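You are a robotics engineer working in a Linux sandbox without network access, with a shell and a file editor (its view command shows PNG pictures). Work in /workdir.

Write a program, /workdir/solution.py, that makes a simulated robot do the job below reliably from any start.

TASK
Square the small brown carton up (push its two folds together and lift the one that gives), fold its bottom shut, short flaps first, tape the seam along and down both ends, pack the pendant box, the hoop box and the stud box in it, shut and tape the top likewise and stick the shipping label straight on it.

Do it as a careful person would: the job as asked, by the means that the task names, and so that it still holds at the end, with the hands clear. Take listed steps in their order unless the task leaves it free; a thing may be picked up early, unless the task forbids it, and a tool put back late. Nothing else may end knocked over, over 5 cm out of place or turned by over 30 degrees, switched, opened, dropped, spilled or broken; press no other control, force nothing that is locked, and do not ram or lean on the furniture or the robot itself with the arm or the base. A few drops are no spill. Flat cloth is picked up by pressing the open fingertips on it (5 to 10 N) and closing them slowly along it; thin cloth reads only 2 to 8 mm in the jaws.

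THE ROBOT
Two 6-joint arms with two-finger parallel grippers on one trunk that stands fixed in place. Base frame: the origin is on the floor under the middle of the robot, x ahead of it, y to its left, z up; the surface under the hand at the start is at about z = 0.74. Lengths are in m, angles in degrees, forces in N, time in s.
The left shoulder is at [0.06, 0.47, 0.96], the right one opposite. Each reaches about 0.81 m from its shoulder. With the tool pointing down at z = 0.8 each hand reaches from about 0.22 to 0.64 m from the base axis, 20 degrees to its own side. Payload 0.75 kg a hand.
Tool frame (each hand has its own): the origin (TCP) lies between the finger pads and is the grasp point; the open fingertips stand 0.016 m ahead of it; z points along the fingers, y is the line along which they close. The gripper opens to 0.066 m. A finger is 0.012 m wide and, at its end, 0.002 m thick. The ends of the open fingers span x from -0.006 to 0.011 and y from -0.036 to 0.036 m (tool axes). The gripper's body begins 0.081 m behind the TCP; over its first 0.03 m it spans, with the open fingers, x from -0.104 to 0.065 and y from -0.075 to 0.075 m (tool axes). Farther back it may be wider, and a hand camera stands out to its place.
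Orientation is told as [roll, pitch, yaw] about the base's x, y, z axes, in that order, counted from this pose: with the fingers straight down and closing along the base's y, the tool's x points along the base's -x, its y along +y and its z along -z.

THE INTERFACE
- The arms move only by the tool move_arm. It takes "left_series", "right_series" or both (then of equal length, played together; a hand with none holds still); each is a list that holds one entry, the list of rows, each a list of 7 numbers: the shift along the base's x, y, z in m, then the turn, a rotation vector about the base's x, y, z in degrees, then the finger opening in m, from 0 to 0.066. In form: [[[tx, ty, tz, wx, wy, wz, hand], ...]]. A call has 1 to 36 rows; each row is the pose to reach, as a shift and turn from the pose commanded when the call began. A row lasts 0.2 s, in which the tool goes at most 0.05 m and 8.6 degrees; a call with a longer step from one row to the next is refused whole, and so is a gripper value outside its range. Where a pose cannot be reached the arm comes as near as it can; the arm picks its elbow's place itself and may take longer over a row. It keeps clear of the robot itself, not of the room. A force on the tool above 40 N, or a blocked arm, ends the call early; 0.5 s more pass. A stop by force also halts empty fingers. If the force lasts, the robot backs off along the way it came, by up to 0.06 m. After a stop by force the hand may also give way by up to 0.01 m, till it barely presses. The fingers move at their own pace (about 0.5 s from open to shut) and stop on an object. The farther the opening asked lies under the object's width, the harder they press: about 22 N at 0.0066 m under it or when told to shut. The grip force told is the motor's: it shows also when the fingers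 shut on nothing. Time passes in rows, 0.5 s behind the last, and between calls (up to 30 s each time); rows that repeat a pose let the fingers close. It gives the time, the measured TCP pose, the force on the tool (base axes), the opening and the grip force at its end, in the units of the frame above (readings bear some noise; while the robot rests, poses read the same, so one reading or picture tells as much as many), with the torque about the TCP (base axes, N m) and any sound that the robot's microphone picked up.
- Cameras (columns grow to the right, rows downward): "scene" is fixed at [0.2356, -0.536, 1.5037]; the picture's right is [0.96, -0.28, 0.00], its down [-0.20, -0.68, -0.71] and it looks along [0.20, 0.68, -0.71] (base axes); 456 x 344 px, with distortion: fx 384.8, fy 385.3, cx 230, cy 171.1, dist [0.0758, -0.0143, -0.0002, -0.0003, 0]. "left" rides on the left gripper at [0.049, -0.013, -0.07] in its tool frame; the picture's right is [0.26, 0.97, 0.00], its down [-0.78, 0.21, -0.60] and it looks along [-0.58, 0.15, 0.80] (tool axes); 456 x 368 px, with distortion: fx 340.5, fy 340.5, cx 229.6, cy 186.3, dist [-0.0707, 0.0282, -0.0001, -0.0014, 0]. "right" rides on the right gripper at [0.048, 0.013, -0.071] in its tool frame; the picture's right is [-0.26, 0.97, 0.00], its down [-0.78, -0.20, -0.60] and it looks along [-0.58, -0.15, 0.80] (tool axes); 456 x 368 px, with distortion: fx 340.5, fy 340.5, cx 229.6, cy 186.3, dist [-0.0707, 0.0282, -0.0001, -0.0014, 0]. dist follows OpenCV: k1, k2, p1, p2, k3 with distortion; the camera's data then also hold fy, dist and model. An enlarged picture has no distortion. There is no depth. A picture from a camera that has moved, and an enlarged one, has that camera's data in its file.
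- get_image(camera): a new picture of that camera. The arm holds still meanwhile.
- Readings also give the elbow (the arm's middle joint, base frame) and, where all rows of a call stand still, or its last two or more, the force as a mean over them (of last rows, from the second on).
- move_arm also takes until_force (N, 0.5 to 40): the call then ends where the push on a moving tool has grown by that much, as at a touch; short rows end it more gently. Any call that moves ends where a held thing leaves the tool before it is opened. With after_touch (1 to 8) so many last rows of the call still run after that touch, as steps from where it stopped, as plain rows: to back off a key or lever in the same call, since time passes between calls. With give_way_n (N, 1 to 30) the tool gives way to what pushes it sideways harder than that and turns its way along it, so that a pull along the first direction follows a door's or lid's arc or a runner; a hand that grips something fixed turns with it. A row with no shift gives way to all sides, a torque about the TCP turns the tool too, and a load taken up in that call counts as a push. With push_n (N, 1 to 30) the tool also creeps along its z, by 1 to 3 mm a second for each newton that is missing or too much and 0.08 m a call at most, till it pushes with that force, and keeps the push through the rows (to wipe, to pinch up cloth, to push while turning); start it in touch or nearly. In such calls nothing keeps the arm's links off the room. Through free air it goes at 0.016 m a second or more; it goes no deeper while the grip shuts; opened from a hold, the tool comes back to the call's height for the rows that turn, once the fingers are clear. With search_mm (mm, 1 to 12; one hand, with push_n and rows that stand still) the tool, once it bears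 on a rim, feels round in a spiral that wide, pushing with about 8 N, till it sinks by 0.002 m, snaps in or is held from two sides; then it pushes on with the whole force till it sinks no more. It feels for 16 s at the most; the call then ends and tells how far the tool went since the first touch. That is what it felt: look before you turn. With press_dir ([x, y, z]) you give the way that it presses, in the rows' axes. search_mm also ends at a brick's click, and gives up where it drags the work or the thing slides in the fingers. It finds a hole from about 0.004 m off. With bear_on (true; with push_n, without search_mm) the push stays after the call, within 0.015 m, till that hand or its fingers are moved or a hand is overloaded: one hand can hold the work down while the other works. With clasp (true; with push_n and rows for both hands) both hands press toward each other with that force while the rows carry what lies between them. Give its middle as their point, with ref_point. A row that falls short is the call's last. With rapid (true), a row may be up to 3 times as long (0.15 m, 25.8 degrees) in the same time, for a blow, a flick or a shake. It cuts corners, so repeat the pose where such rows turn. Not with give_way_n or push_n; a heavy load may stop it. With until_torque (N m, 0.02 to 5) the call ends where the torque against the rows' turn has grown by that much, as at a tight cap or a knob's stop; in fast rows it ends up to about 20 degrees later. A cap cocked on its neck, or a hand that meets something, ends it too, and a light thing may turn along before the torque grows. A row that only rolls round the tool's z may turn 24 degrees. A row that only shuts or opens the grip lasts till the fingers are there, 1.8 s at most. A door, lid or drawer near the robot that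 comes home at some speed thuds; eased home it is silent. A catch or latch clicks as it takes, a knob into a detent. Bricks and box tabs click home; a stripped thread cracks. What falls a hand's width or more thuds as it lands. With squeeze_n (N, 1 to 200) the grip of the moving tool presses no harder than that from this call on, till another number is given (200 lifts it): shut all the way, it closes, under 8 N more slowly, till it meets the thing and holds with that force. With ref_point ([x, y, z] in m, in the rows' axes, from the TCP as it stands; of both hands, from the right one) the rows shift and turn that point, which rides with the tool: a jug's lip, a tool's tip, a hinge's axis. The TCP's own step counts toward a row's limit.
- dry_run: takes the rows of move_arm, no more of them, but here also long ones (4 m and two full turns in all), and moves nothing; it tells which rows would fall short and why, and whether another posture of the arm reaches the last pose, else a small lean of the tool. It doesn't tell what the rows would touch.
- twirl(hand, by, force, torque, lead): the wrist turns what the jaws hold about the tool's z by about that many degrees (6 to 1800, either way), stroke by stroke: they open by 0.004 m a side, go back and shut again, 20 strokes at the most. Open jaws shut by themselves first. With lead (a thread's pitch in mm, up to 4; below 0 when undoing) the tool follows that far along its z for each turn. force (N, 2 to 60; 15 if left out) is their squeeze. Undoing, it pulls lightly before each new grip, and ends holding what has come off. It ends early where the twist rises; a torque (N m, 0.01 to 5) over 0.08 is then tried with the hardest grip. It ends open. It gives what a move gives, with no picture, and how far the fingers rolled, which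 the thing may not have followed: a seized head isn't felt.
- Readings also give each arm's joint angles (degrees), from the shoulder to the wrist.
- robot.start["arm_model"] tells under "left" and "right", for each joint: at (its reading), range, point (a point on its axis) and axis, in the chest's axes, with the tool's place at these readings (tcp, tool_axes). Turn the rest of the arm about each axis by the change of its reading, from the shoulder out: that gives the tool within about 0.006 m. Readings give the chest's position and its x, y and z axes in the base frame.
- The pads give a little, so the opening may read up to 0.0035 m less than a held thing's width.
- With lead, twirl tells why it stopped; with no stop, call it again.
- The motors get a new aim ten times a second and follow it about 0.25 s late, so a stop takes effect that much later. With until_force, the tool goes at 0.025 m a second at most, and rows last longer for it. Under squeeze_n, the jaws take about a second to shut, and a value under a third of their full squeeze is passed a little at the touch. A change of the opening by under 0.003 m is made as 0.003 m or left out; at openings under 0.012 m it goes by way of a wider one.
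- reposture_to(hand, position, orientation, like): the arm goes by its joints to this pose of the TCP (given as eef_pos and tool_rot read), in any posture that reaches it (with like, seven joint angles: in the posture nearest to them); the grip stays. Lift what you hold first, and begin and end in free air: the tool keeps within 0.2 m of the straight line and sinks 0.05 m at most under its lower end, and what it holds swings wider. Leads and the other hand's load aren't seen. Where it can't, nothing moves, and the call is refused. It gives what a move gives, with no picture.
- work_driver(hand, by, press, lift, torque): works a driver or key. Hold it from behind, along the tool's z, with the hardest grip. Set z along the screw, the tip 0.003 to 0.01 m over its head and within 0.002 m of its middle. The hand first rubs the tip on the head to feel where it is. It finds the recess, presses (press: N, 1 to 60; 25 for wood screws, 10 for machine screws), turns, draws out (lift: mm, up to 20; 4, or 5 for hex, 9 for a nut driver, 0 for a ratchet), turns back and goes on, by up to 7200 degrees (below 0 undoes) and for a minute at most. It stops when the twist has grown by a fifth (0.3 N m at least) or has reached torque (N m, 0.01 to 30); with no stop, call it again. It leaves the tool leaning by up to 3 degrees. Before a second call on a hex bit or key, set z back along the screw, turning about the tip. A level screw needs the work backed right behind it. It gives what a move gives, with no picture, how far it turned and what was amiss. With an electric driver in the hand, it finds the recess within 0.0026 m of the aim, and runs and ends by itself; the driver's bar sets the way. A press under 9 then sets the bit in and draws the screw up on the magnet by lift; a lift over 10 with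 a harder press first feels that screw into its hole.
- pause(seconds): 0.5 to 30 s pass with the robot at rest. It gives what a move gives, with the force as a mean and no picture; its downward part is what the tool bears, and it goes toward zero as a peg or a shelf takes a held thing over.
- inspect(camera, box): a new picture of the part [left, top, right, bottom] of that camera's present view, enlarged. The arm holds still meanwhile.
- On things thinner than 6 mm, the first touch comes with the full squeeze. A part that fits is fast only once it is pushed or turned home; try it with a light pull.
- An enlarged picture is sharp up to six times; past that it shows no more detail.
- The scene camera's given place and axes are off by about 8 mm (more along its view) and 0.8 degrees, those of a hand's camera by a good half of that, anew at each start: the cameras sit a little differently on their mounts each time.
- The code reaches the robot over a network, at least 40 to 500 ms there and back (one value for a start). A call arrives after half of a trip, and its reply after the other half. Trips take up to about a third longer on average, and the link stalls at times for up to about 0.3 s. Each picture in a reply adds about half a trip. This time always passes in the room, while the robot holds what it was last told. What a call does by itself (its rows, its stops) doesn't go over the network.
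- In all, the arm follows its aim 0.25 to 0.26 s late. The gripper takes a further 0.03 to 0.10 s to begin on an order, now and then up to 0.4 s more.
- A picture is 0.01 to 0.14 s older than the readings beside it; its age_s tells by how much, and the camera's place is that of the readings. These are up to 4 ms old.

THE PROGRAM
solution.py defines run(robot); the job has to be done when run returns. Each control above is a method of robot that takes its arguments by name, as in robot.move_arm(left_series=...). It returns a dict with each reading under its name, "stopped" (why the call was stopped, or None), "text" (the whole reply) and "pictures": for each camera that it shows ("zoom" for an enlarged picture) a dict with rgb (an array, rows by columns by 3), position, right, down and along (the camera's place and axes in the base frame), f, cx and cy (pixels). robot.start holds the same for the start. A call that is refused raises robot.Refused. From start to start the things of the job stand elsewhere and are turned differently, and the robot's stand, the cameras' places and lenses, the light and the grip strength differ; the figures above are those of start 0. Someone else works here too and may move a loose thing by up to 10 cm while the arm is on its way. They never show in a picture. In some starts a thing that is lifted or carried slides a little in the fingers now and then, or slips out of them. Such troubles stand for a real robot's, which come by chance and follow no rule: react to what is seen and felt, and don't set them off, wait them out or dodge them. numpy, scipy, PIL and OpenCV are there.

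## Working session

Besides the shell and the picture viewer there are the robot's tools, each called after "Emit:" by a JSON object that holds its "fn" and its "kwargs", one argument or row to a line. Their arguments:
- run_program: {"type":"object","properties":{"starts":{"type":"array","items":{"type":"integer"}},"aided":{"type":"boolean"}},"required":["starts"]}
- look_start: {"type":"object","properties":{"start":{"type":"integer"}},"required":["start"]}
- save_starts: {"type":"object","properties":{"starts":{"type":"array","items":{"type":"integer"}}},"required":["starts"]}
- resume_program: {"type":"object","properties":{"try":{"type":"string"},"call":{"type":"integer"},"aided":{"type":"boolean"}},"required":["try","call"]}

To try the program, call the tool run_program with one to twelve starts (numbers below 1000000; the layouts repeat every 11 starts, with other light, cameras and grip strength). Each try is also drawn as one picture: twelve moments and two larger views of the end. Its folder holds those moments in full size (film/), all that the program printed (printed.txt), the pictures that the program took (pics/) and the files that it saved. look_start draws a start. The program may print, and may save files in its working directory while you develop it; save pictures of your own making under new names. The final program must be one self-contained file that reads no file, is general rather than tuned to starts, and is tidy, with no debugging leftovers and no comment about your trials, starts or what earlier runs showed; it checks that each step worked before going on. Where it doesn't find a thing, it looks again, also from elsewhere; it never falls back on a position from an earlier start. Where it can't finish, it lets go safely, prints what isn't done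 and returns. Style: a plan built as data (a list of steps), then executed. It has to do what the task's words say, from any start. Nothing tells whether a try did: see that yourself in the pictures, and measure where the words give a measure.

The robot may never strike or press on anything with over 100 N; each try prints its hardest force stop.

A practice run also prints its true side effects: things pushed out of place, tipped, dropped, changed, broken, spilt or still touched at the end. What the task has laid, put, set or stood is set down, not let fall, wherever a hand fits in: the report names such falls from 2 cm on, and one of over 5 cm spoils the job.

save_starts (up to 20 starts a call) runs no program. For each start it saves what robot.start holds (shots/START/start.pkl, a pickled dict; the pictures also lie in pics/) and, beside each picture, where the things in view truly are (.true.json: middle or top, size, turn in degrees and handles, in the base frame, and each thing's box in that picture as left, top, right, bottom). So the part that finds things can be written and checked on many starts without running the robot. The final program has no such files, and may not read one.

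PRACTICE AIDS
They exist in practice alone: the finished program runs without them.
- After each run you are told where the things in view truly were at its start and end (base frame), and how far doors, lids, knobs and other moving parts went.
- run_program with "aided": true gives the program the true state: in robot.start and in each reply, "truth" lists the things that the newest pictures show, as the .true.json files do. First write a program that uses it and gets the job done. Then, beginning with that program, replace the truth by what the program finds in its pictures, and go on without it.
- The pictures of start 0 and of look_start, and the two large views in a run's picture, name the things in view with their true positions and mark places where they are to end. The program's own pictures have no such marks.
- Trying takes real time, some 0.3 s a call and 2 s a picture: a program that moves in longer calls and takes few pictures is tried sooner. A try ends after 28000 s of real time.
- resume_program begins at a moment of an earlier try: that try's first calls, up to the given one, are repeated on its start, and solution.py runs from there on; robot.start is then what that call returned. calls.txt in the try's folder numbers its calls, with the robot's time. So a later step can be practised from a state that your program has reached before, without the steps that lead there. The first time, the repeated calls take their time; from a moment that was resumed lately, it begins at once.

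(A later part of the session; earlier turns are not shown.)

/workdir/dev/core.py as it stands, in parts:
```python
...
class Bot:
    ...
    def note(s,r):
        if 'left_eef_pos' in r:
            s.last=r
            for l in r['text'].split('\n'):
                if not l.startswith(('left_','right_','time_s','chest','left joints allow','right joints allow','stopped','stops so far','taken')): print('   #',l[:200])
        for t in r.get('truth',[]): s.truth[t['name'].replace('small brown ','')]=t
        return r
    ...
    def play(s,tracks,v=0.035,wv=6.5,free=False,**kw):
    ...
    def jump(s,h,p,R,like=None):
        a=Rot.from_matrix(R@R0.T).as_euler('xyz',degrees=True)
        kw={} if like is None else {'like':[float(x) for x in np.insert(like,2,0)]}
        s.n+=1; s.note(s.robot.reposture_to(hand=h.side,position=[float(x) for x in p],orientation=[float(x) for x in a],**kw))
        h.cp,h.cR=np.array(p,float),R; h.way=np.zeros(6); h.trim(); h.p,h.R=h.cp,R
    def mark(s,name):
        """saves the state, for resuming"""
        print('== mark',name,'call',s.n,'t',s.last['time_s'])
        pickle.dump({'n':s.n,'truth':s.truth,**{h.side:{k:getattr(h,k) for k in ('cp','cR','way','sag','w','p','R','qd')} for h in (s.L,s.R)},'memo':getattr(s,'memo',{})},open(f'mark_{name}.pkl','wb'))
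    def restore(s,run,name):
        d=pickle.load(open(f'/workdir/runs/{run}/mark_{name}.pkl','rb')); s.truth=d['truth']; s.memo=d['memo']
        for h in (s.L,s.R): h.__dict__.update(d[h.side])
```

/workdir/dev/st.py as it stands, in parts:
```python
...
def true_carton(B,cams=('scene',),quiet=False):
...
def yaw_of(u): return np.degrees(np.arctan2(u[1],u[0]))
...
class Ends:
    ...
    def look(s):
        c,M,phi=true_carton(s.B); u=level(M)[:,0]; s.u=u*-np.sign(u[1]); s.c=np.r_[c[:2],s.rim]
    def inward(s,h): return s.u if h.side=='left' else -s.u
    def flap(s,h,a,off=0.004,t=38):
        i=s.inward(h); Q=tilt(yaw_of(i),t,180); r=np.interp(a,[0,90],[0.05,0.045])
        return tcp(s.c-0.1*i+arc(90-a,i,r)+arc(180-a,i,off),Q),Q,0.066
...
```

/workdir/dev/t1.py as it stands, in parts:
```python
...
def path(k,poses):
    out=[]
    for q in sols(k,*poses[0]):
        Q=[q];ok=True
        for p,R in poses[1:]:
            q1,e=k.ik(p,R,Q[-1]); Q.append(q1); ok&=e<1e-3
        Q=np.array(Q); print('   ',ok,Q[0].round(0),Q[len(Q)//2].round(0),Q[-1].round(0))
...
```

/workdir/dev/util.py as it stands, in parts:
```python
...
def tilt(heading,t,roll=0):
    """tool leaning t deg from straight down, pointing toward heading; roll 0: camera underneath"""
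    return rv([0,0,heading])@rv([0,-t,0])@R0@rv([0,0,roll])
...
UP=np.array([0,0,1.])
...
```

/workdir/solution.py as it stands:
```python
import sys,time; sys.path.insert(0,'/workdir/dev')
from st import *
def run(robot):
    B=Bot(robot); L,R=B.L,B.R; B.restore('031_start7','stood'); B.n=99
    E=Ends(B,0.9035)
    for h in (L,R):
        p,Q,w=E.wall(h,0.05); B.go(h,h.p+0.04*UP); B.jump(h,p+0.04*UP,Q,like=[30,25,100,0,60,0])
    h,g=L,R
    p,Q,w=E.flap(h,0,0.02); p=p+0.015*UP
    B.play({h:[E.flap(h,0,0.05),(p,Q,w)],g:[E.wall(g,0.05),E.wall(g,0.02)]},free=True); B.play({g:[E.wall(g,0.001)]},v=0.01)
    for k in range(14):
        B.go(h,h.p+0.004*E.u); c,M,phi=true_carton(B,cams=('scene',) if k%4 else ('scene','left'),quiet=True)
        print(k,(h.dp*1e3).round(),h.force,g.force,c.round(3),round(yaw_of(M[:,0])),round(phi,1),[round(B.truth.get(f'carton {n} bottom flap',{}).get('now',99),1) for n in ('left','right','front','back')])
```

View /workdir/pics/m.png

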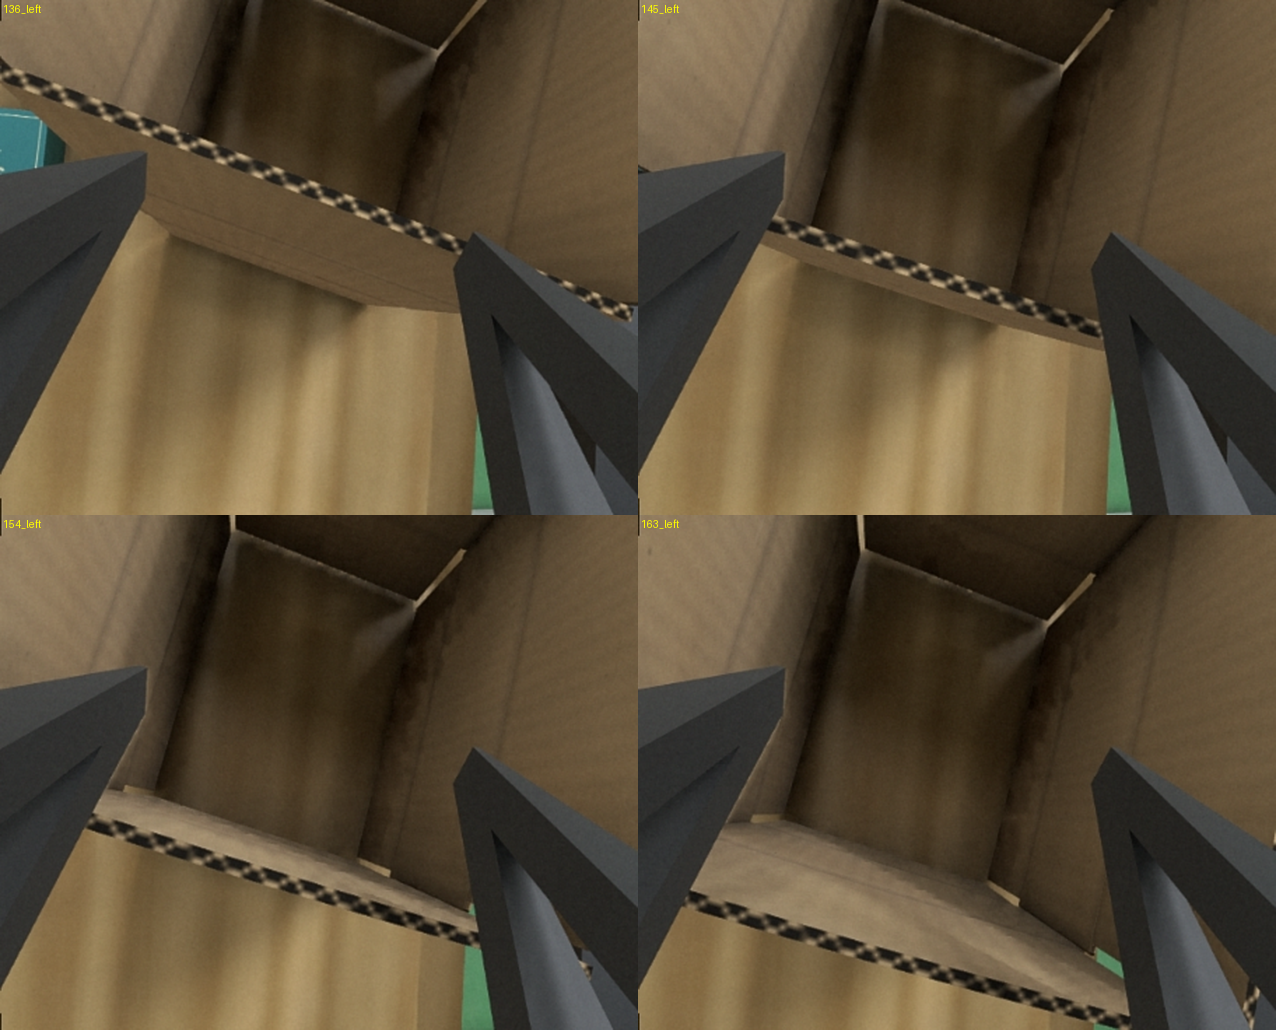

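```bash
cd /workdir; sed -i 's/p=p+0.015\*UP/p=p-0.008*UP/; s/B.go(h,h.p+0.004\*E.u);/B.go(h,h.p+0.004*E.u); B.note(robot.pause(seconds=2));/; s/E.wall(g,0.001)/E.wall(g,0.008)/; s/k%4/k%5/' solution.py; cat solution.py | tail -5
```

```text
    p,Q,w=E.flap(h,0,0.02); p=p-0.008*UP
    B.play({h:[E.flap(h,0,0.05),(p,Q,w)],g:[E.wall(g,0.05),E.wall(g,0.02)]},free=True); B.play({g:[E.wall(g,0.008)]},v=0.01)
    for k in range(14):
        B.go(h,h.p+0.004*E.u); B.note(robot.pause(seconds=2)); c,M,phi=true_carton(B,cams=('scene',) if k%5 else ('scene','left'),quiet=True)
        print(k,(h.dp*1e3).round(),h.force,g.force,c.round(3),round(yaw_of(M[:,0])),round(phi,1),[round(B.truth.get(f'carton {n} bottom flap',{}).get('now',99),1) for n in ('left','right','front','back')])
```

Emit:
{"fn": "resume_program", "kwargs": {
  "try": "031_start7",
  "call": 99,
  "aided": true
}}

```text
start 7: the program ran to its end; ended at 205 s after 52 calls; force stops 0; side effects: order carton is still touched; order carton right is still touched; order carton back bottom is still touched; order carton left bottom is still touched; picture: runs/036_start7/film.png
truly, at the start (base frame, m): pendant box middle [0.26, -0.044, 0.757], turned 0.0 degrees; small brown carton inside top [0.33, 0.275, 0.818], turned -90.0 degrees; hoop box middle [0.549, 0.082, 0.757], turned -180.0 degrees; stud box middle [0.413, -0.146, 0.757], turned 34.0 degrees; shipping label middle [0.563, -0.05, 0.815], turned -90.0 degrees; small brown carton right wall middle [0.37, 0.1, 0.744], turned to 2.0 degrees (shut 90.0, open 0.0); small brown carton left wall middle [0.37, 0.3, 0.748], turned to 2.0 degrees (shut 90.0, open 0.0); small brown carton back wall middle [0.37, 0.125, 0.751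], turned to 178.0 degrees (shut 90.0, open 0.0); small brown carton right bottom flap middle [0.29, 0.1, 0.744], turned to -0.0 degrees (shut 90.0, open 0.0); small brown carton left top flap middle [0.45, 0.3, 0.748], turned to 0.0 degrees (shut 90.0, open 0.0); small brown carton front top flap middle [0.454, 0.275, 0.742], turned to 0.0 degrees (shut 90.0, open 0.0); small brown carton back bottom flap middle [0.286, 0.125, 0.751], turned to 0.0 degrees (shut 90.0, open 0.0); small brown carton right top flap middle [0.45, 0.1, 0.744], turned to -0.0 degrees (shut 90.0, open 0.0); small brown carton left bottom flap middle [0.29, 0.3, 0.748], turned to 0.0 degrees (shut 90.0, open 0.0); small brown carton back top flap middle [0.454, 0.125, 0.751], turned to 0.0 degrees (shut 90.0, open 0.0); small brown carton front bottom flap middle [0.286, 0.275, 0.742], turned to 0.0 degrees (shut 90.0, open 0.0)
truly, at the end (base frame, m): small brown carton middle [0.214, 0.042, 0.861], turned -67.0 degrees; small brown carton inside top [0.285, 0.072, 0.902], turned -67.0 degrees; hoop box middle [0.549, 0.082, 0.757], turned -180.0 degrees; shipping label middle [0.563, -0.05, 0.815], turned -90.0 degrees; small brown carton right wall middle [0.328, -0.069, 0.862], turned to 52.9 degrees (shut 90.0, open 0.0); small brown carton right bottom flap middle [0.327, -0.069, 0.942], turned to 0.0 degrees (shut 90.0, open 0.0); small brown carton back bottom flap middle [0.364, 0.007, 0.946], turned to -1.2 degrees (shut 90.0, open 0.0); small brown carton left bottom flap middle [0.249, 0.116, 0.942], turned to 3.8 degrees (shut 90.0, open 0.0); small brown carton right top flap middle [0.328, -0.069, 0.782], turned to -0.0 degrees (shut 90.0, open 0.0); small brown carton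 back wall middle [0.363, 0.007, 0.862], turned to 127.1 degrees (shut 90.0, open 0.0); small brown carton left wall middle [0.25, 0.119, 0.862], turned to 52.9 degrees (shut 90.0, open 0.0); small brown carton front bottom flap middle [0.214, 0.042, 0.945], turned to -0.2 degrees (shut 90.0, open 0.0); small brown carton back top flap middle [0.364, 0.008, 0.779], turned to 0.2 degrees (shut 90.0, open 0.0); small brown carton front top flap middle [0.215, 0.042, 0.778], turned to -0.6 degrees (shut 90.0, open 0.0); small brown carton left top flap middle [0.251, 0.119, 0.782], turned to 0.0 degrees (shut 90.0, open 0.0); label feeder middle [0.601, -0.05, 0.777], turned -90.0 degrees
truly, parts that move: small brown carton right wall turns from 90 (shut) to 0 (open) degrees: 2 at the start, 2 to 91.5 on the way, 52.9 at the end; small brown carton left wall turns from 90 (shut) to 0 (open) degrees: 2 at the start, 2 to 91.5 on the way, 52.9 at the end; small brown carton back wall turns from 90 (shut) to 0 (open) degrees: 178 at the start, 88.5 to 178 on the way, 127.1 at the end; small brown carton right bottom flap turns from 90 (shut) to 0 (open) degrees: -0 at the start, -0 to -0 on the way, 0 at the end; small brown carton left top flap turns from 90 (shut) to 0 (open) degrees: 0 at the start, 0 to 0 on the way, 0 at the end; small brown carton front top flap turns from 90 (shut) to 0 (open) degrees: 0 at the start, -0.6 to 0.9 on the way, -0.6 at the end; small brown carton back bottom flap turns from 90 (shut) to 0 (open) degrees: 0 at the start, -1.2 to 0 on the way, -1.2 at the end; small brown carton right top flap turns from 90 (shut) to 0 (open) degrees: -0 at the start, -0 to -0 on the way, -0 at the end
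  t143.8 carton [0.334 0.031 0.861] u [-0.24 -0.97 -0.  ] v [-0.  0. -1.] phi 91.5 
0 [1. 0. 0.] [-4.5  3.6 -0.8] [-3.7 -5.5  2.2] [0.334 0.032 0.861] -104 90.5 [0.0, 0.0, 0.3, 0.0]
1 [3. 1. 0.] [-4.6  4.7  0. ] [-2.8 -4.8  2.9] [0.334 0.033 0.861] -104 90.3 [1.3, 0.0, 0.3, 0.0]
2 [4. 1. 1.] [-4.5  4.5  0.1] [-1.8 -4.8  2.2] [0.322 0.033 0.861] -95 86.1 [2.3, 0.0, 0.3, 0.0]
3 [3. 2. 1.] [-6.2  4.3 -0.8] [-2.4 -4.   0. ] [0.31  0.033 0.861] -88 79.4 [3.1, 0.0, 0.3, 0.0]
4 [4. 1. 1.] [-2.9  4.9 -0.3] [-2.5 -3.7  0.3] [0.301 0.033 0.861] -82 73.7 [3.1, 0.0, 0.3, 0.0]
5 [4. 2. 0.] [-5.1  5.5 -0.9] [-1.7 -3.6 -0.5] [0.295 0.032 0.861] -79 70.3 [3.1, 0.0, 0.3, 0.0]
6 [ 3.  2. -1.] [-4.9  5.2  1.3] [-2.  -2.8  0.9] [0.29  0.031 0.861] -76 67.0 [3.1, 0.0, 0.3, 0.0]
7 [ 3.  3. -1.] [-4.8  5.7 -0.7] [-1.8 -2.5  1.3] [0.286 0.03  0.861] -73 64.4 [3.1, 0.0, 0.3, 0.0]
8 [ 3.  1. -1.] [-3.8  5.4 -0.7] [-1.3 -1.5 -0.4] [0.284 0.029 0.861] -72 63.1 [1.8, 0.0, 0.3, 0.0]
9 [ 3.  2. -1.] [-3.6  6.4 -0.1] [-0.7 -2.   1.2] [0.284 0.029 0.861] -71 62.3 [3.1, 0.0, 0.3, -0.9]
10 [ 4.  2. -1.] [-3.7  5.2  0. ] [-1.1 -1.7 -0.1] [0.285 0.028 0.861] -70 60.3 [3.6, 0.0, 0.3, -1.1]
11 [ 4.  2. -1.] [-4.   5.6 -0.9] [-0.6 -1.7  1.2] [0.286 0.027 0.861] -69 57.5 [3.8, 0.0, 0.2, -1.2]
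12 [ 5.  3. -1.] [-4.4  6.2 -0.1] [-0.6 -1.5  0.4] [0.288 0.026 0.862] -68 55.8 [3.8, 0.0, 0.0, -1.2]
13 [ 4.  3. -1.] [-4.6  4.6 -1.4] [-0.9 -1.9  0.5] [0.289 0.025 0.862] -67 52.9 [3.8, 0.0, -0.2, -1.2]
```

```bash
cd /workdir
cat > solution.py <<'E'
import sys,time; sys.path.insert(0,'/workdir/dev')
from st import *
def run(robot):
    B=Bot(robot); L,R=B.L,B.R; B.restore('031_start7','stood'); B.n=99
    E=Ends(B,0.9035)
    for h in (L,R):
        B.go(h,h.p+0.04*UP); B.jump(h,[0.33,0.3 if h is L else -0.26,1.06],R0,like=[30,25,100,0,60,0])
    for h,g in ((R,L),(L,R)):
        i=E.inward(g); hinge=E.c-0.1*i; ax=np.cross(UP,i)
        def at(a,w,r=0.058):
            M=rv(a*ax); Q=M@tilt(yaw_of(-i),20,90 if h is R else -90) if 0 else M@tilt(yaw_of(-i),0,90 if h is R else -90)
            return hinge+M@(r*UP),Q,w
        B.fly(h,at(10,0.04,0.15),at(8,0.04,0.1)); B.play({h:[at(8,0.04)]},v=0.015); B.play({h:[at(3,0.04)]}); B.go(h,w=0); print(h); true_carton(B)
        if h is R:
            B.go(h,h.p+0.02*UP,v=0.01); true_carton(B); B.note(robot.pause(seconds=5)); true_carton(B); B.go(h,h.p-0.02*UP,v=0.01)
        for a in (10,20,30,45): B.play({h:[at(a,0)]},wv=3); print(h,B.last[h.side+'_ft_torque']); true_carton(B)
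        if h is L: B.note(robot.pause(seconds=30))
        B.play({h:[at(35,0.05)]}); B.fly(h,at(30,0.05,0.14),([0.33,0.3 if h is L else -0.26,1.06],R0,0.066)); E.look()
    B.mark('broken')
    B.fly(L,E.flap(L,10,0.05)); B.play({L:[E.flap(L,a,0.012) for a in range(20,101,10)]},v=0.015); print(L); true_carton(B)
    B.note(robot.pause(seconds=30)); true_carton(B)
    B.play({L:[E.flap(L,a,0.012) for a in range(90,19,-10)]},v=0.015); true_carton(B)
E
```

```text
(no output)
```

Emit:
{"fn": "resume_program", "kwargs": {
  "try": "031_start7",
  "call": 99,
  "aided": true
}}

```text
start 7: the program crashed; ended at 152 s after 5 calls; force stops 0; side effects: none; picture: runs/037_start7/film.png
truly, at the start (base frame, m): pendant box middle [0.26, -0.044, 0.757], turned 0.0 degrees; small brown carton inside top [0.33, 0.275, 0.818], turned -90.0 degrees; hoop box middle [0.549, 0.082, 0.757], turned -180.0 degrees; stud box middle [0.413, -0.146, 0.757], turned 34.0 degrees; shipping label middle [0.563, -0.05, 0.815], turned -90.0 degrees; small brown carton right wall middle [0.37, 0.1, 0.744], turned to 2.0 degrees (shut 90.0, open 0.0); small brown carton left wall middle [0.37, 0.3, 0.748], turned to 2.0 degrees (shut 90.0, open 0.0); small brown carton back wall middle [0.37, 0.125, 0.751], turned to 178.0 degrees (shut 90.0, open 0.0); small brown carton right bottom flap middle [0.29, 0.1, 0.744], turned to -0.0 degrees (shut 90.0, open 0.0); small brown carton left top flap middle [0.45, 0.3, 0.748], turned to 0.0 degrees (shut 90.0, open 0.0); small brown carton front top flap middle [0.454, 0.275, 0.742], turned to 0.0 degrees (shut 90.0, open 0.0); small brown carton back bottom flap middle [0.286, 0.125, 0.751], turned to 0.0 degrees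 (shut 90.0, open 0.0); small brown carton right top flap middle [0.45, 0.1, 0.744], turned to -0.0 degrees (shut 90.0, open 0.0); small brown carton left bottom flap middle [0.29, 0.3, 0.748], turned to 0.0 degrees (shut 90.0, open 0.0); small brown carton back top flap middle [0.454, 0.125, 0.751], turned to 0.0 degrees (shut 90.0, open 0.0); small brown carton front bottom flap middle [0.286, 0.275, 0.742], turned to 0.0 degrees (shut 90.0, open 0.0)
truly, at the end (base frame, m): small brown carton middle [0.259, 0.048, 0.861], turned -104.0 degrees; pendant box middle [0.288, -0.56, 0.757], turned 4.0 degrees; small brown carton inside top [0.333, 0.029, 0.901], turned -104.0 degrees; hoop box middle [0.549, 0.082, 0.757], turned -180.0 degrees; stud box middle [0.285, -0.468, 0.757], turned 2.0 degrees; shipping label middle [0.563, -0.05, 0.815], turned -90.0 degrees; small brown carton left bottom flap middle [0.358, 0.13, 0.941], turned to 0.0 degrees (shut 90.0, open 0.0); small brown carton right bottom flap middle [0.309, -0.068, 0.941], turned to 0.0 degrees (shut 90.0, open 0.0); small brown carton left wall middle [0.358, 0.13, 0.861], turned to 91.5 degrees (shut 90.0, open 0.0); small brown carton right wall middle [0.309, -0.068, 0.861], turned to 91.5 degrees (shut 90.0, open 0.0); small brown carton front bottom flap middle [0.259, 0.048, 0.945], turned to 0.3 degrees (shut 90.0, open 0.0); small brown carton back bottom flap middle [0.409, 0.015, 0.945], turned to 0.0 degrees (shut 90.0, open 0.0); small brown carton left top flap middle [0.358, 0.13, 0.782], turned to 0.0 degrees (shut 90.0, open 0.0); small brown carton right top flap middle [0.309, -0.068, 0.782], turned to -0.0 degrees (shut 90.0, open 0.0); black fan pendant middle [0.505, -0.315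, 0.77], turned -90.0 degrees; small brown carton back wall middle [0.409, 0.015, 0.861], turned to 88.5 degrees (shut 90.0, open 0.0)
truly, parts that move: small brown carton right wall turns from 90 (shut) to 0 (open) degrees: 2 at the start, 2 to 91.5 on the way, 91.5 at the end; small brown carton left wall turns from 90 (shut) to 0 (open) degrees: 2 at the start, 2 to 91.5 on the way, 91.5 at the end; small brown carton back wall turns from 90 (shut) to 0 (open) degrees: 178 at the start, 88.5 to 178 on the way, 88.5 at the end; small brown carton right bottom flap turns from 90 (shut) to 0 (open) degrees: -0 at the start, -0 to -0 on the way, 0 at the end; small brown carton left top flap turns from 90 (shut) to 0 (open) degrees: 0 at the start, 0 to 0 on the way, 0 at the end; small brown carton front top flap turns from 90 (shut) to 0 (open) degrees: 0 at the start, 0 to 0.9 on the way, 0.9 at the end; small brown carton back bottom flap turns from 90 (shut) to 0 (open) degrees: 0 at the start, 0 to 0 on the way, 0 at the end; small brown carton right top flap turns from 90 (shut) to 0 (open) degrees: -0 at the start, -0 to -0 on the way, -0 at the end
  t143.8 carton [0.334 0.031 0.861] u [-0.24 -0.97 -0.  ] v [-0.  0. -1.] phi 91.5 
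Traceback (most recent call last):
  File "solution.py", line 13, in run
    B.fly(h,at(10,0.04,0.15),at(8,0.04,0.1)); B.play({h:[at(8,0.04)]},v=0.015); B.play({h:[at(3,0.04)]}); B.go(h,w=0); print(h); true_carton(B)
    ~~~~~^^^^^^^^^^^^^^^^^^^^^^^^^^^^^^^^^^^
  File "/workdir/dev/core.py", line 90, in fly
    def fly(s,h,*poses,**kw): return s.play({h:list(poses)},free=True,**kw)
                                     ~~~~~~^^^^^^^^^^^^^^^^^^^^^^^^^^^^^^^^
  File "/workdir/dev/core.py", line 61, in play
    rows={h:h.commands(dense[h]) for h in hs}
            ~~~~~~~~~~^^^^^^^^^^
  File "/workdir/dev/core.py", line 30, in commands
    if e>0.006: raise Exception(f'unreachable {s.side} {p.round(3)} z {R[:,2].round(2)} q {q.round(0)} {e:.3f}')
                ^^^^^^^^^^^^^^^^^^^^^^^^^^^^^^^^^^^^^^^^^^^^^^^^^^^^^^^^^^^^^^^^^^^^^^^^^^^^^^^^^^^^^^^^^^^^^^^^
Exception: unreachable right [0.348 0.037 1.053] z [ 0.03  0.14 -0.99] q [ 60.  47.  18.   3. 105.  72.] 0.019
```

```bash
cd /workdir; ls; wc -l dev/*.py
```

```text
dev
pics
runs
shots
solution.py
start0
  108 dev/core.py
   19 dev/fitarm.py
   44 dev/kin.py
  132 dev/lib.py
   14 dev/mont.py
   16 dev/rect.py
  129 dev/st.py
   63 dev/stages.py
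   27 dev/t1.py
   58 dev/util.py
  610 total
```

```bash
cd /workdir; cat dev/kin.py dev/core.py dev/util.py
```

```text
import numpy as np, pickle
from scipy.spatial.transform import Rotation as Rot
np.set_printoptions(precision=4,suppress=True,linewidth=160)
R0=np.diag([-1.,1.,-1.])
def rv(v): return Rot.from_rotvec(np.radians(np.asarray(v,float))).as_matrix()
def rvec(R): return np.degrees(Rot.from_matrix(R).as_rotvec())
def rpy(a): return Rot.from_euler('xyz',a,degrees=True).as_matrix()@R0
def unit(v):
    v=np.asarray(v,float); return v/np.linalg.norm(v)
def frame(z,y=None,x=None):
    z=unit(z)
    if y is not None:
        y=np.asarray(y,float); y=unit(y-z*(y@z)); x=np.cross(y,z)
    else:
        x=np.asarray(x,float); x=unit(x-z*(x@z)); y=np.cross(z,x)
    return np.column_stack([x,y,z])
def axang(a,t):
    K=np.array([[0,-a[2],a[1]],[a[2],0,-a[0]],[-a[1],a[0],0]])
    return np.eye(3)+np.sin(t)*K+(1-np.cos(t))*K@K
class Kin:
    J=[0,1,3,4,5,6]
    def __init__(s,start,side):
        m=start['arm_model'][side]; c=np.array(start['chest position'])
        s.at=np.array(m['at'])[s.J]; s.rng=np.array(m['range'])[s.J]
        s.pt=np.array(m['point'])[s.J]+c; s.ax=np.array([unit(m['axis'][j]) for j in s.J])
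        s.tcp=np.array(m['tcp'])+c; s.R=Rot.from_matrix(np.array(m['tool_axes']).T).as_matrix()
    def fk(s,q,full=False):
        R=np.eye(3); t=np.zeros(3); P=[];A=[]
        for i in range(6):
            p=R@s.pt[i]+t; a=R@s.ax[i]; P.append(p);A.append(a)
            D=axang(a,np.radians(q[i]-s.at[i])); R=D@R; t=D@(t-p)+p
        if full: return R@s.tcp+t,R@s.R,np.array(P),np.array(A)
        return R@s.tcp+t,R@s.R
    def ik(s,p,R,q0=None,n=60):
        q=np.array(s.at if q0 is None else q0,float)
        for _ in range(n):
            pp,RR,P,A=s.fk(q,True)
            e=np.r_[p-pp,0.2*np.radians(rvec(R@RR.T))]
            if np.linalg.norm(e)<2e-5: break
            Jm=np.vstack([np.cross(A,pp-P).T,0.2*A.T])
            dq=np.degrees(Jm.T@np.linalg.solve(Jm@Jm.T+1e-4*np.eye(6),e))
            dq*=min(1,15/max(abs(dq).max(),1e-9))
            q=np.clip(q+dq,s.rng[:,0],s.rng[:,1])
        return q,np.linalg.norm(e)
from kin import *
import re, cv2
T=0.74; UP=np.array([0,0,1.])
SLACK=np.array([.25,.68,.55,.22,.18,.35])
class Hand:
    def __init__(s,B,side):
        s.B=B; s.side=side; s.kin=Kin(B.robot.start,side)
        s.cp,s.cR=s.pos,s.rot; s.way=np.zeros(6); s.sag=np.zeros(6); s.w=min(0.066,max(0,s.width)); s.sync()
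    @property
    def pos(s): return np.array(s.B.last[s.side+'_eef_pos'])
    @property
    def rot(s): return rpy(s.B.last[s.side+'_tool_rot'])
    @property
    def force(s): return np.array(s.B.last[s.side+'_ft_force'])
    @property
    def width(s): return s.B.last[s.side+'_gripper_width']
    @property
    def q(s): return np.array(s.B.last[s.side+'_joint angles'])[Kin.J]
    @property
    def dp(s): return s.pos-s.p
    def sync(s): s.p,s.R=s.pos,s.rot; s.qd=s.kin.ik(s.p,s.R,s.q)[0]
    def trim(s):
        """at rest in free air: what is left between command and reading is sag"""
        s.qd=s.kin.ik(s.pos,s.rot,s.q)[0]; qc,e=s.kin.ik(s.cp,s.cR,s.qd)
        if e<1e-3: s.sag=np.clip(s.qd-qc+SLACK*s.way,-4,4)
    def commands(s,poses):
        out=[]; q,way=s.qd,s.way
        for p,R,w in poses:
            q1,e=s.kin.ik(p,R,q,12); way=np.clip(way+(q1-q)/0.06,-1,1); q=q1
            if e>0.006: raise Exception(f'unreachable {s.side} {p.round(3)} z {R[:,2].round(2)} q {q.round(0)} {e:.3f}')
            (a,A),(b,Bm)=s.kin.fk(q),s.kin.fk(q+SLACK*way-s.sag)
            out.append((p+b-a,Bm@A.T@R,w,p,R,q,way))
        return out
    def __repr__(s): return f"{s.side[0]} {s.pos} dp {np.round(s.dp*1000,1)} dR {np.round(rvec(s.rot@s.R.T),1)} F {s.force} w {s.width}"
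class Bot:
    def __init__(s,robot):
        s.robot=robot; s.last=robot.start; s.truth={}; s.n=0; s.memo={}
        s.note(robot.start); s.L=Hand(s,'left'); s.R=Hand(s,'right')
    def note(s,r):
        if 'left_eef_pos' in r:
            s.last=r
            for l in r['text'].split('\n'):
                if not l.startswith(('left_','right_','time_s','chest','left joints allow','right joints allow','stopped','stops so far','taken')): print('   #',l[:200])
        for t in r.get('truth',[]): s.truth[t['name'].replace('small brown ','')]=t
        return r
    def pic(s,cam='scene',box=None):
        r=s.robot.get_image(camera=cam) if box is None else s.robot.inspect(camera=cam,box=[int(b) for b in box])
        s.n+=1; s.note(r); return list(r['pictures'].values())[0]
    def play(s,tracks,v=0.035,wv=6.5,free=False,**kw):
        hs=list(tracks); cur={h:(h.p,h.R,h.w) for h in hs}; dense={h:[] for h in hs}
        for k in range(max(len(t) for t in tracks.values())):
            n=1;nx={}
            for h in hs:
                t=list(tracks[h][min(k,len(tracks[h])-1)])+[None]*2; c=cur[h]
                nx[h]=(np.array(c[0] if t[0] is None else t[0],float),c[1] if t[1] is None else t[1],c[2] if t[2] is None else t[2])
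                n=max(n,int(np.ceil(max(np.linalg.norm(nx[h][0]-c[0])/v,np.linalg.norm(rvec(nx[h][1]@c[1].T))/wv)-1e-6)))
            for h in hs:
                c=cur[h];e=nx[h];a=rvec(e[1]@c[1].T)
                for i in range(1,n+1): dense[h].append((c[0]+(e[0]-c[0])*i/n,rv(a*i/n)@c[1],c[2]+(e[2]-c[2])*i/n))
                cur[h]=e
        rows={h:h.commands(dense[h]) for h in hs}
        for h in hs:
            prev=(h.cp,h.cR)
            for i,c in enumerate(rows[h]):
                d=c[0]-prev[0]; a=rvec(c[1]@prev[1].T)
                prev=(prev[0]+d*min(1,0.049/max(np.linalg.norm(d),1e-9)),rv(a*min(1,8.4/max(np.linalg.norm(a),1e-9)))@prev[1]); rows[h][i]=prev+c[2:]
        for i in range(0,len(rows[hs[0]]),36):
            part={h:rows[h][i:i+36] for h in hs}
            args={h.side+'_series':[[[float(x) for x in (*(c[0]-h.cp),*rvec(c[1]@h.cR.T),min(0.066,max(0,c[2])))] for c in part[h]]] for h in hs}
            s.n+=1; r=s.note(s.robot.move_arm(**args,**kw))
            if r['stopped']:
                if 'as much as was asked' not in r['stopped']: print('   stopped:',r['stopped'][:200])
                m=re.search(r'row (\d+)',r['stopped']); k=int(m.group(1))-1 if m else 0
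                for h in hs:
                    c=part[h][min(k,len(part[h])-1)]; h.w=c[2]
                    if "on the row's line" in r['stopped']:
                        a=part[h][k-1][0] if k else h.cp; d=c[0]-a
                        h.cp=a+d*((h.pos-a)@d)/max(d@d,1e-12); h.cR=c[1]; h.way=c[6]
                    else: h.cp,h.cR=h.pos,h.rot; h.way=np.zeros(6)
                    h.sync()
                return r
            for h in hs:
                h.cp,h.cR,h.w,h.p,h.R,h.qd,h.way=part[h][-1]
                if any(k.startswith(h.side+' hand out of reach') for k in r) and np.linalg.norm(h.p-h.pos)>0.015:
                    print('   short',h); h.cp,h.cR=h.pos,h.rot; h.sync()
        if free:
            for h in hs: h.trim()
        return r
    def go(s,h,p=None,R=None,w=None,**kw): return s.play({h:[(p,R,w)]},**kw)
    def fly(s,h,*poses,**kw): return s.play({h:list(poses)},free=True,**kw)
    def joints(s,h,qs,w=None,**kw):
        q=h.qd; P=[]
        for q1 in qs:
            n=int(abs(q1-q).max()/5)+1
            P+=[(*h.kin.fk(q+(q1-q)*k/n),w) for k in range(1,n+1)]; q=q1
        return s.play({h:P},**kw)
    def jump(s,h,p,R,like=None):
        a=Rot.from_matrix(R@R0.T).as_euler('xyz',degrees=True)
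        kw={} if like is None else {'like':[float(x) for x in np.insert(like,2,0)]}
        s.n+=1; s.note(s.robot.reposture_to(hand=h.side,position=[float(x) for x in p],orientation=[float(x) for x in a],**kw))
        h.cp,h.cR=np.array(p,float),R; h.way=np.zeros(6); h.trim(); h.p,h.R=h.cp,R
    def mark(s,name):
        """saves the state, for resuming"""
        print('== mark',name,'call',s.n,'t',s.last['time_s'])
        pickle.dump({'n':s.n,'truth':s.truth,**{h.side:{k:getattr(h,k) for k in ('cp','cR','way','sag','w','p','R','qd')} for h in (s.L,s.R)},'memo':getattr(s,'memo',{})},open(f'mark_{name}.pkl','wb'))
    def restore(s,run,name):
        d=pickle.load(open(f'/workdir/runs/{run}/mark_{name}.pkl','rb')); s.truth=d['truth']; s.memo=d['memo']
        for h in (s.L,s.R): h.__dict__.update(d[h.side])
from core import *
CAM={'left':(np.array([0.049,-0.013,-0.07]),np.array([[0.26,0.97,0],[-0.78,0.21,-0.6],[-0.58,0.15,0.8]]).T),
     'right':(np.array([0.048,0.013,-0.071]),np.array([[-0.26,0.97,0],[-0.78,-0.2,-0.6],[-0.58,-0.15,0.8]]).T)}
def campose(side,eye,target,down):
    """tool pose for a camera at eye looking at target, picture's down near 'down'"""
    C=frame(np.array(target)-np.array(eye),y=down); c,Rc=CAM[side]; Rc=Rot.from_matrix(Rc).as_matrix()
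    R=C@Rc.T; return np.array(eye)-R@c,R
def proj(c,P):
    P=np.asarray(P,float)-np.array(c['position']); z=P@np.array(c['along']); x=P@np.array(c['right'])/z; y=P@np.array(c['down'])/z
    if 'dist' in c:
        k1,k2,p1,p2,k3=c['dist']; r=x*x+y*y; f=1+k1*r+k2*r*r+k3*r**3
        x,y=x*f+2*p1*x*y+p2*(r+2*x*x),y*f+p1*(r+2*y*y)+2*p2*x*y
    return np.stack([c['f']*x+c['cx'],c.get('fy',c['f'])*y+c['cy']],-1)
def zoom(B,P,half,cam='scene',c=None):
    c=c or B.scene; u,v=proj(c,P); d=half*c['f']/((np.array(P)-c['position'])@np.array(c['along']))
    H,W=c['rgb'].shape[:2]
    return B.pic(cam,[max(0,u-d),max(0,v-d*0.76),min(W,u+d),min(H,v+d*0.76)])
def tilt(heading,t,roll=0):
    """tool leaning t deg from straight down, pointing toward heading; roll 0: camera underneath"""
    return rv([0,0,heading])@rv([0,-t,0])@R0@rv([0,0,roll])
def angles(B):
    B.truth={}
    B.pic('scene')
    o=[]
    for n,t in sorted(B.truth.items()):
        if n.startswith('carton') and 'now' in t: o.append(''.join(w[0] if w!='bottom' else 'B' for w in n.split()[1:])+f":{t['now']:.0f}")
    c=B.truth.get('carton'); i=B.truth.get('carton inside')
    print('  t',B.last['time_s'],' '.join(o),'|',c and (c['centre'],c['yaw'],c['tilt']),i and (i['top'],i['yaw']))
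UP=np.array([0,0,1.])
def gunR(alpha,th):
    s=np.array([np.cos(np.radians(alpha)),np.sin(np.radians(alpha)),0])
    t=np.radians(th); X=-UP*np.cos(t)-s*np.sin(t); Y=-s*np.cos(t)+UP*np.sin(t)
    return np.column_stack([X,Y,np.cross(X,Y)])

def sols(K,p,R):
    out=[]; rng=np.random.default_rng(0)
    for k in range(16):
        q0=np.array([40,10,90,rng.uniform(-170,170),rng.uniform(-100,100),rng.uniform(-170,170)])
        q,e=K.ik(p,R,q0,80)
        if e<1e-3 and not any(abs(q-o).max()<3 for o in out): out.append(q)
    return sorted(out,key=lambda q:abs(q[3]))
ROLLER=np.array([0.141,-0.05,0])
def graspG(tau): return frame([np.sin(np.radians(tau)),0,-np.cos(np.radians(tau))],y=[0,1,0])
import sys as _s, io as _io
class Quiet:
    """keeps the run's reply short: the log goes to log.txt"""
    def __enter__(s): s.o=_s.stdout; _s.stdout=open('log.txt','w',buffering=1)
    def __exit__(s,*a): _s.stdout=s.o
from scipy.optimize import least_squares
def true_gun(B,guess):
    t=B.truth['red tape gun']; c=np.array(t['centre']); h=np.array(t['handles'][0])
    def res(x):
        R=rv(x)@guess
        f=(abs(R[2])*[0.1535,0.0625,0.029]).sum()
        return np.r_[(c+R@[-0.0934,-0.017,0]-h)/0.0005,(np.degrees(np.arccos(R[2,2]))-t['tilt'])/0.4,
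                     ((np.degrees(np.arctan2(R[1,0],R[0,0]))-t['yaw']+180)%360-180)*np.hypot(R[0,0],R[1,0])/0.5,x/4]
    R=rv(least_squares(res,np.zeros(3),loss='soft_l1').x)@guess
    return c,R
```

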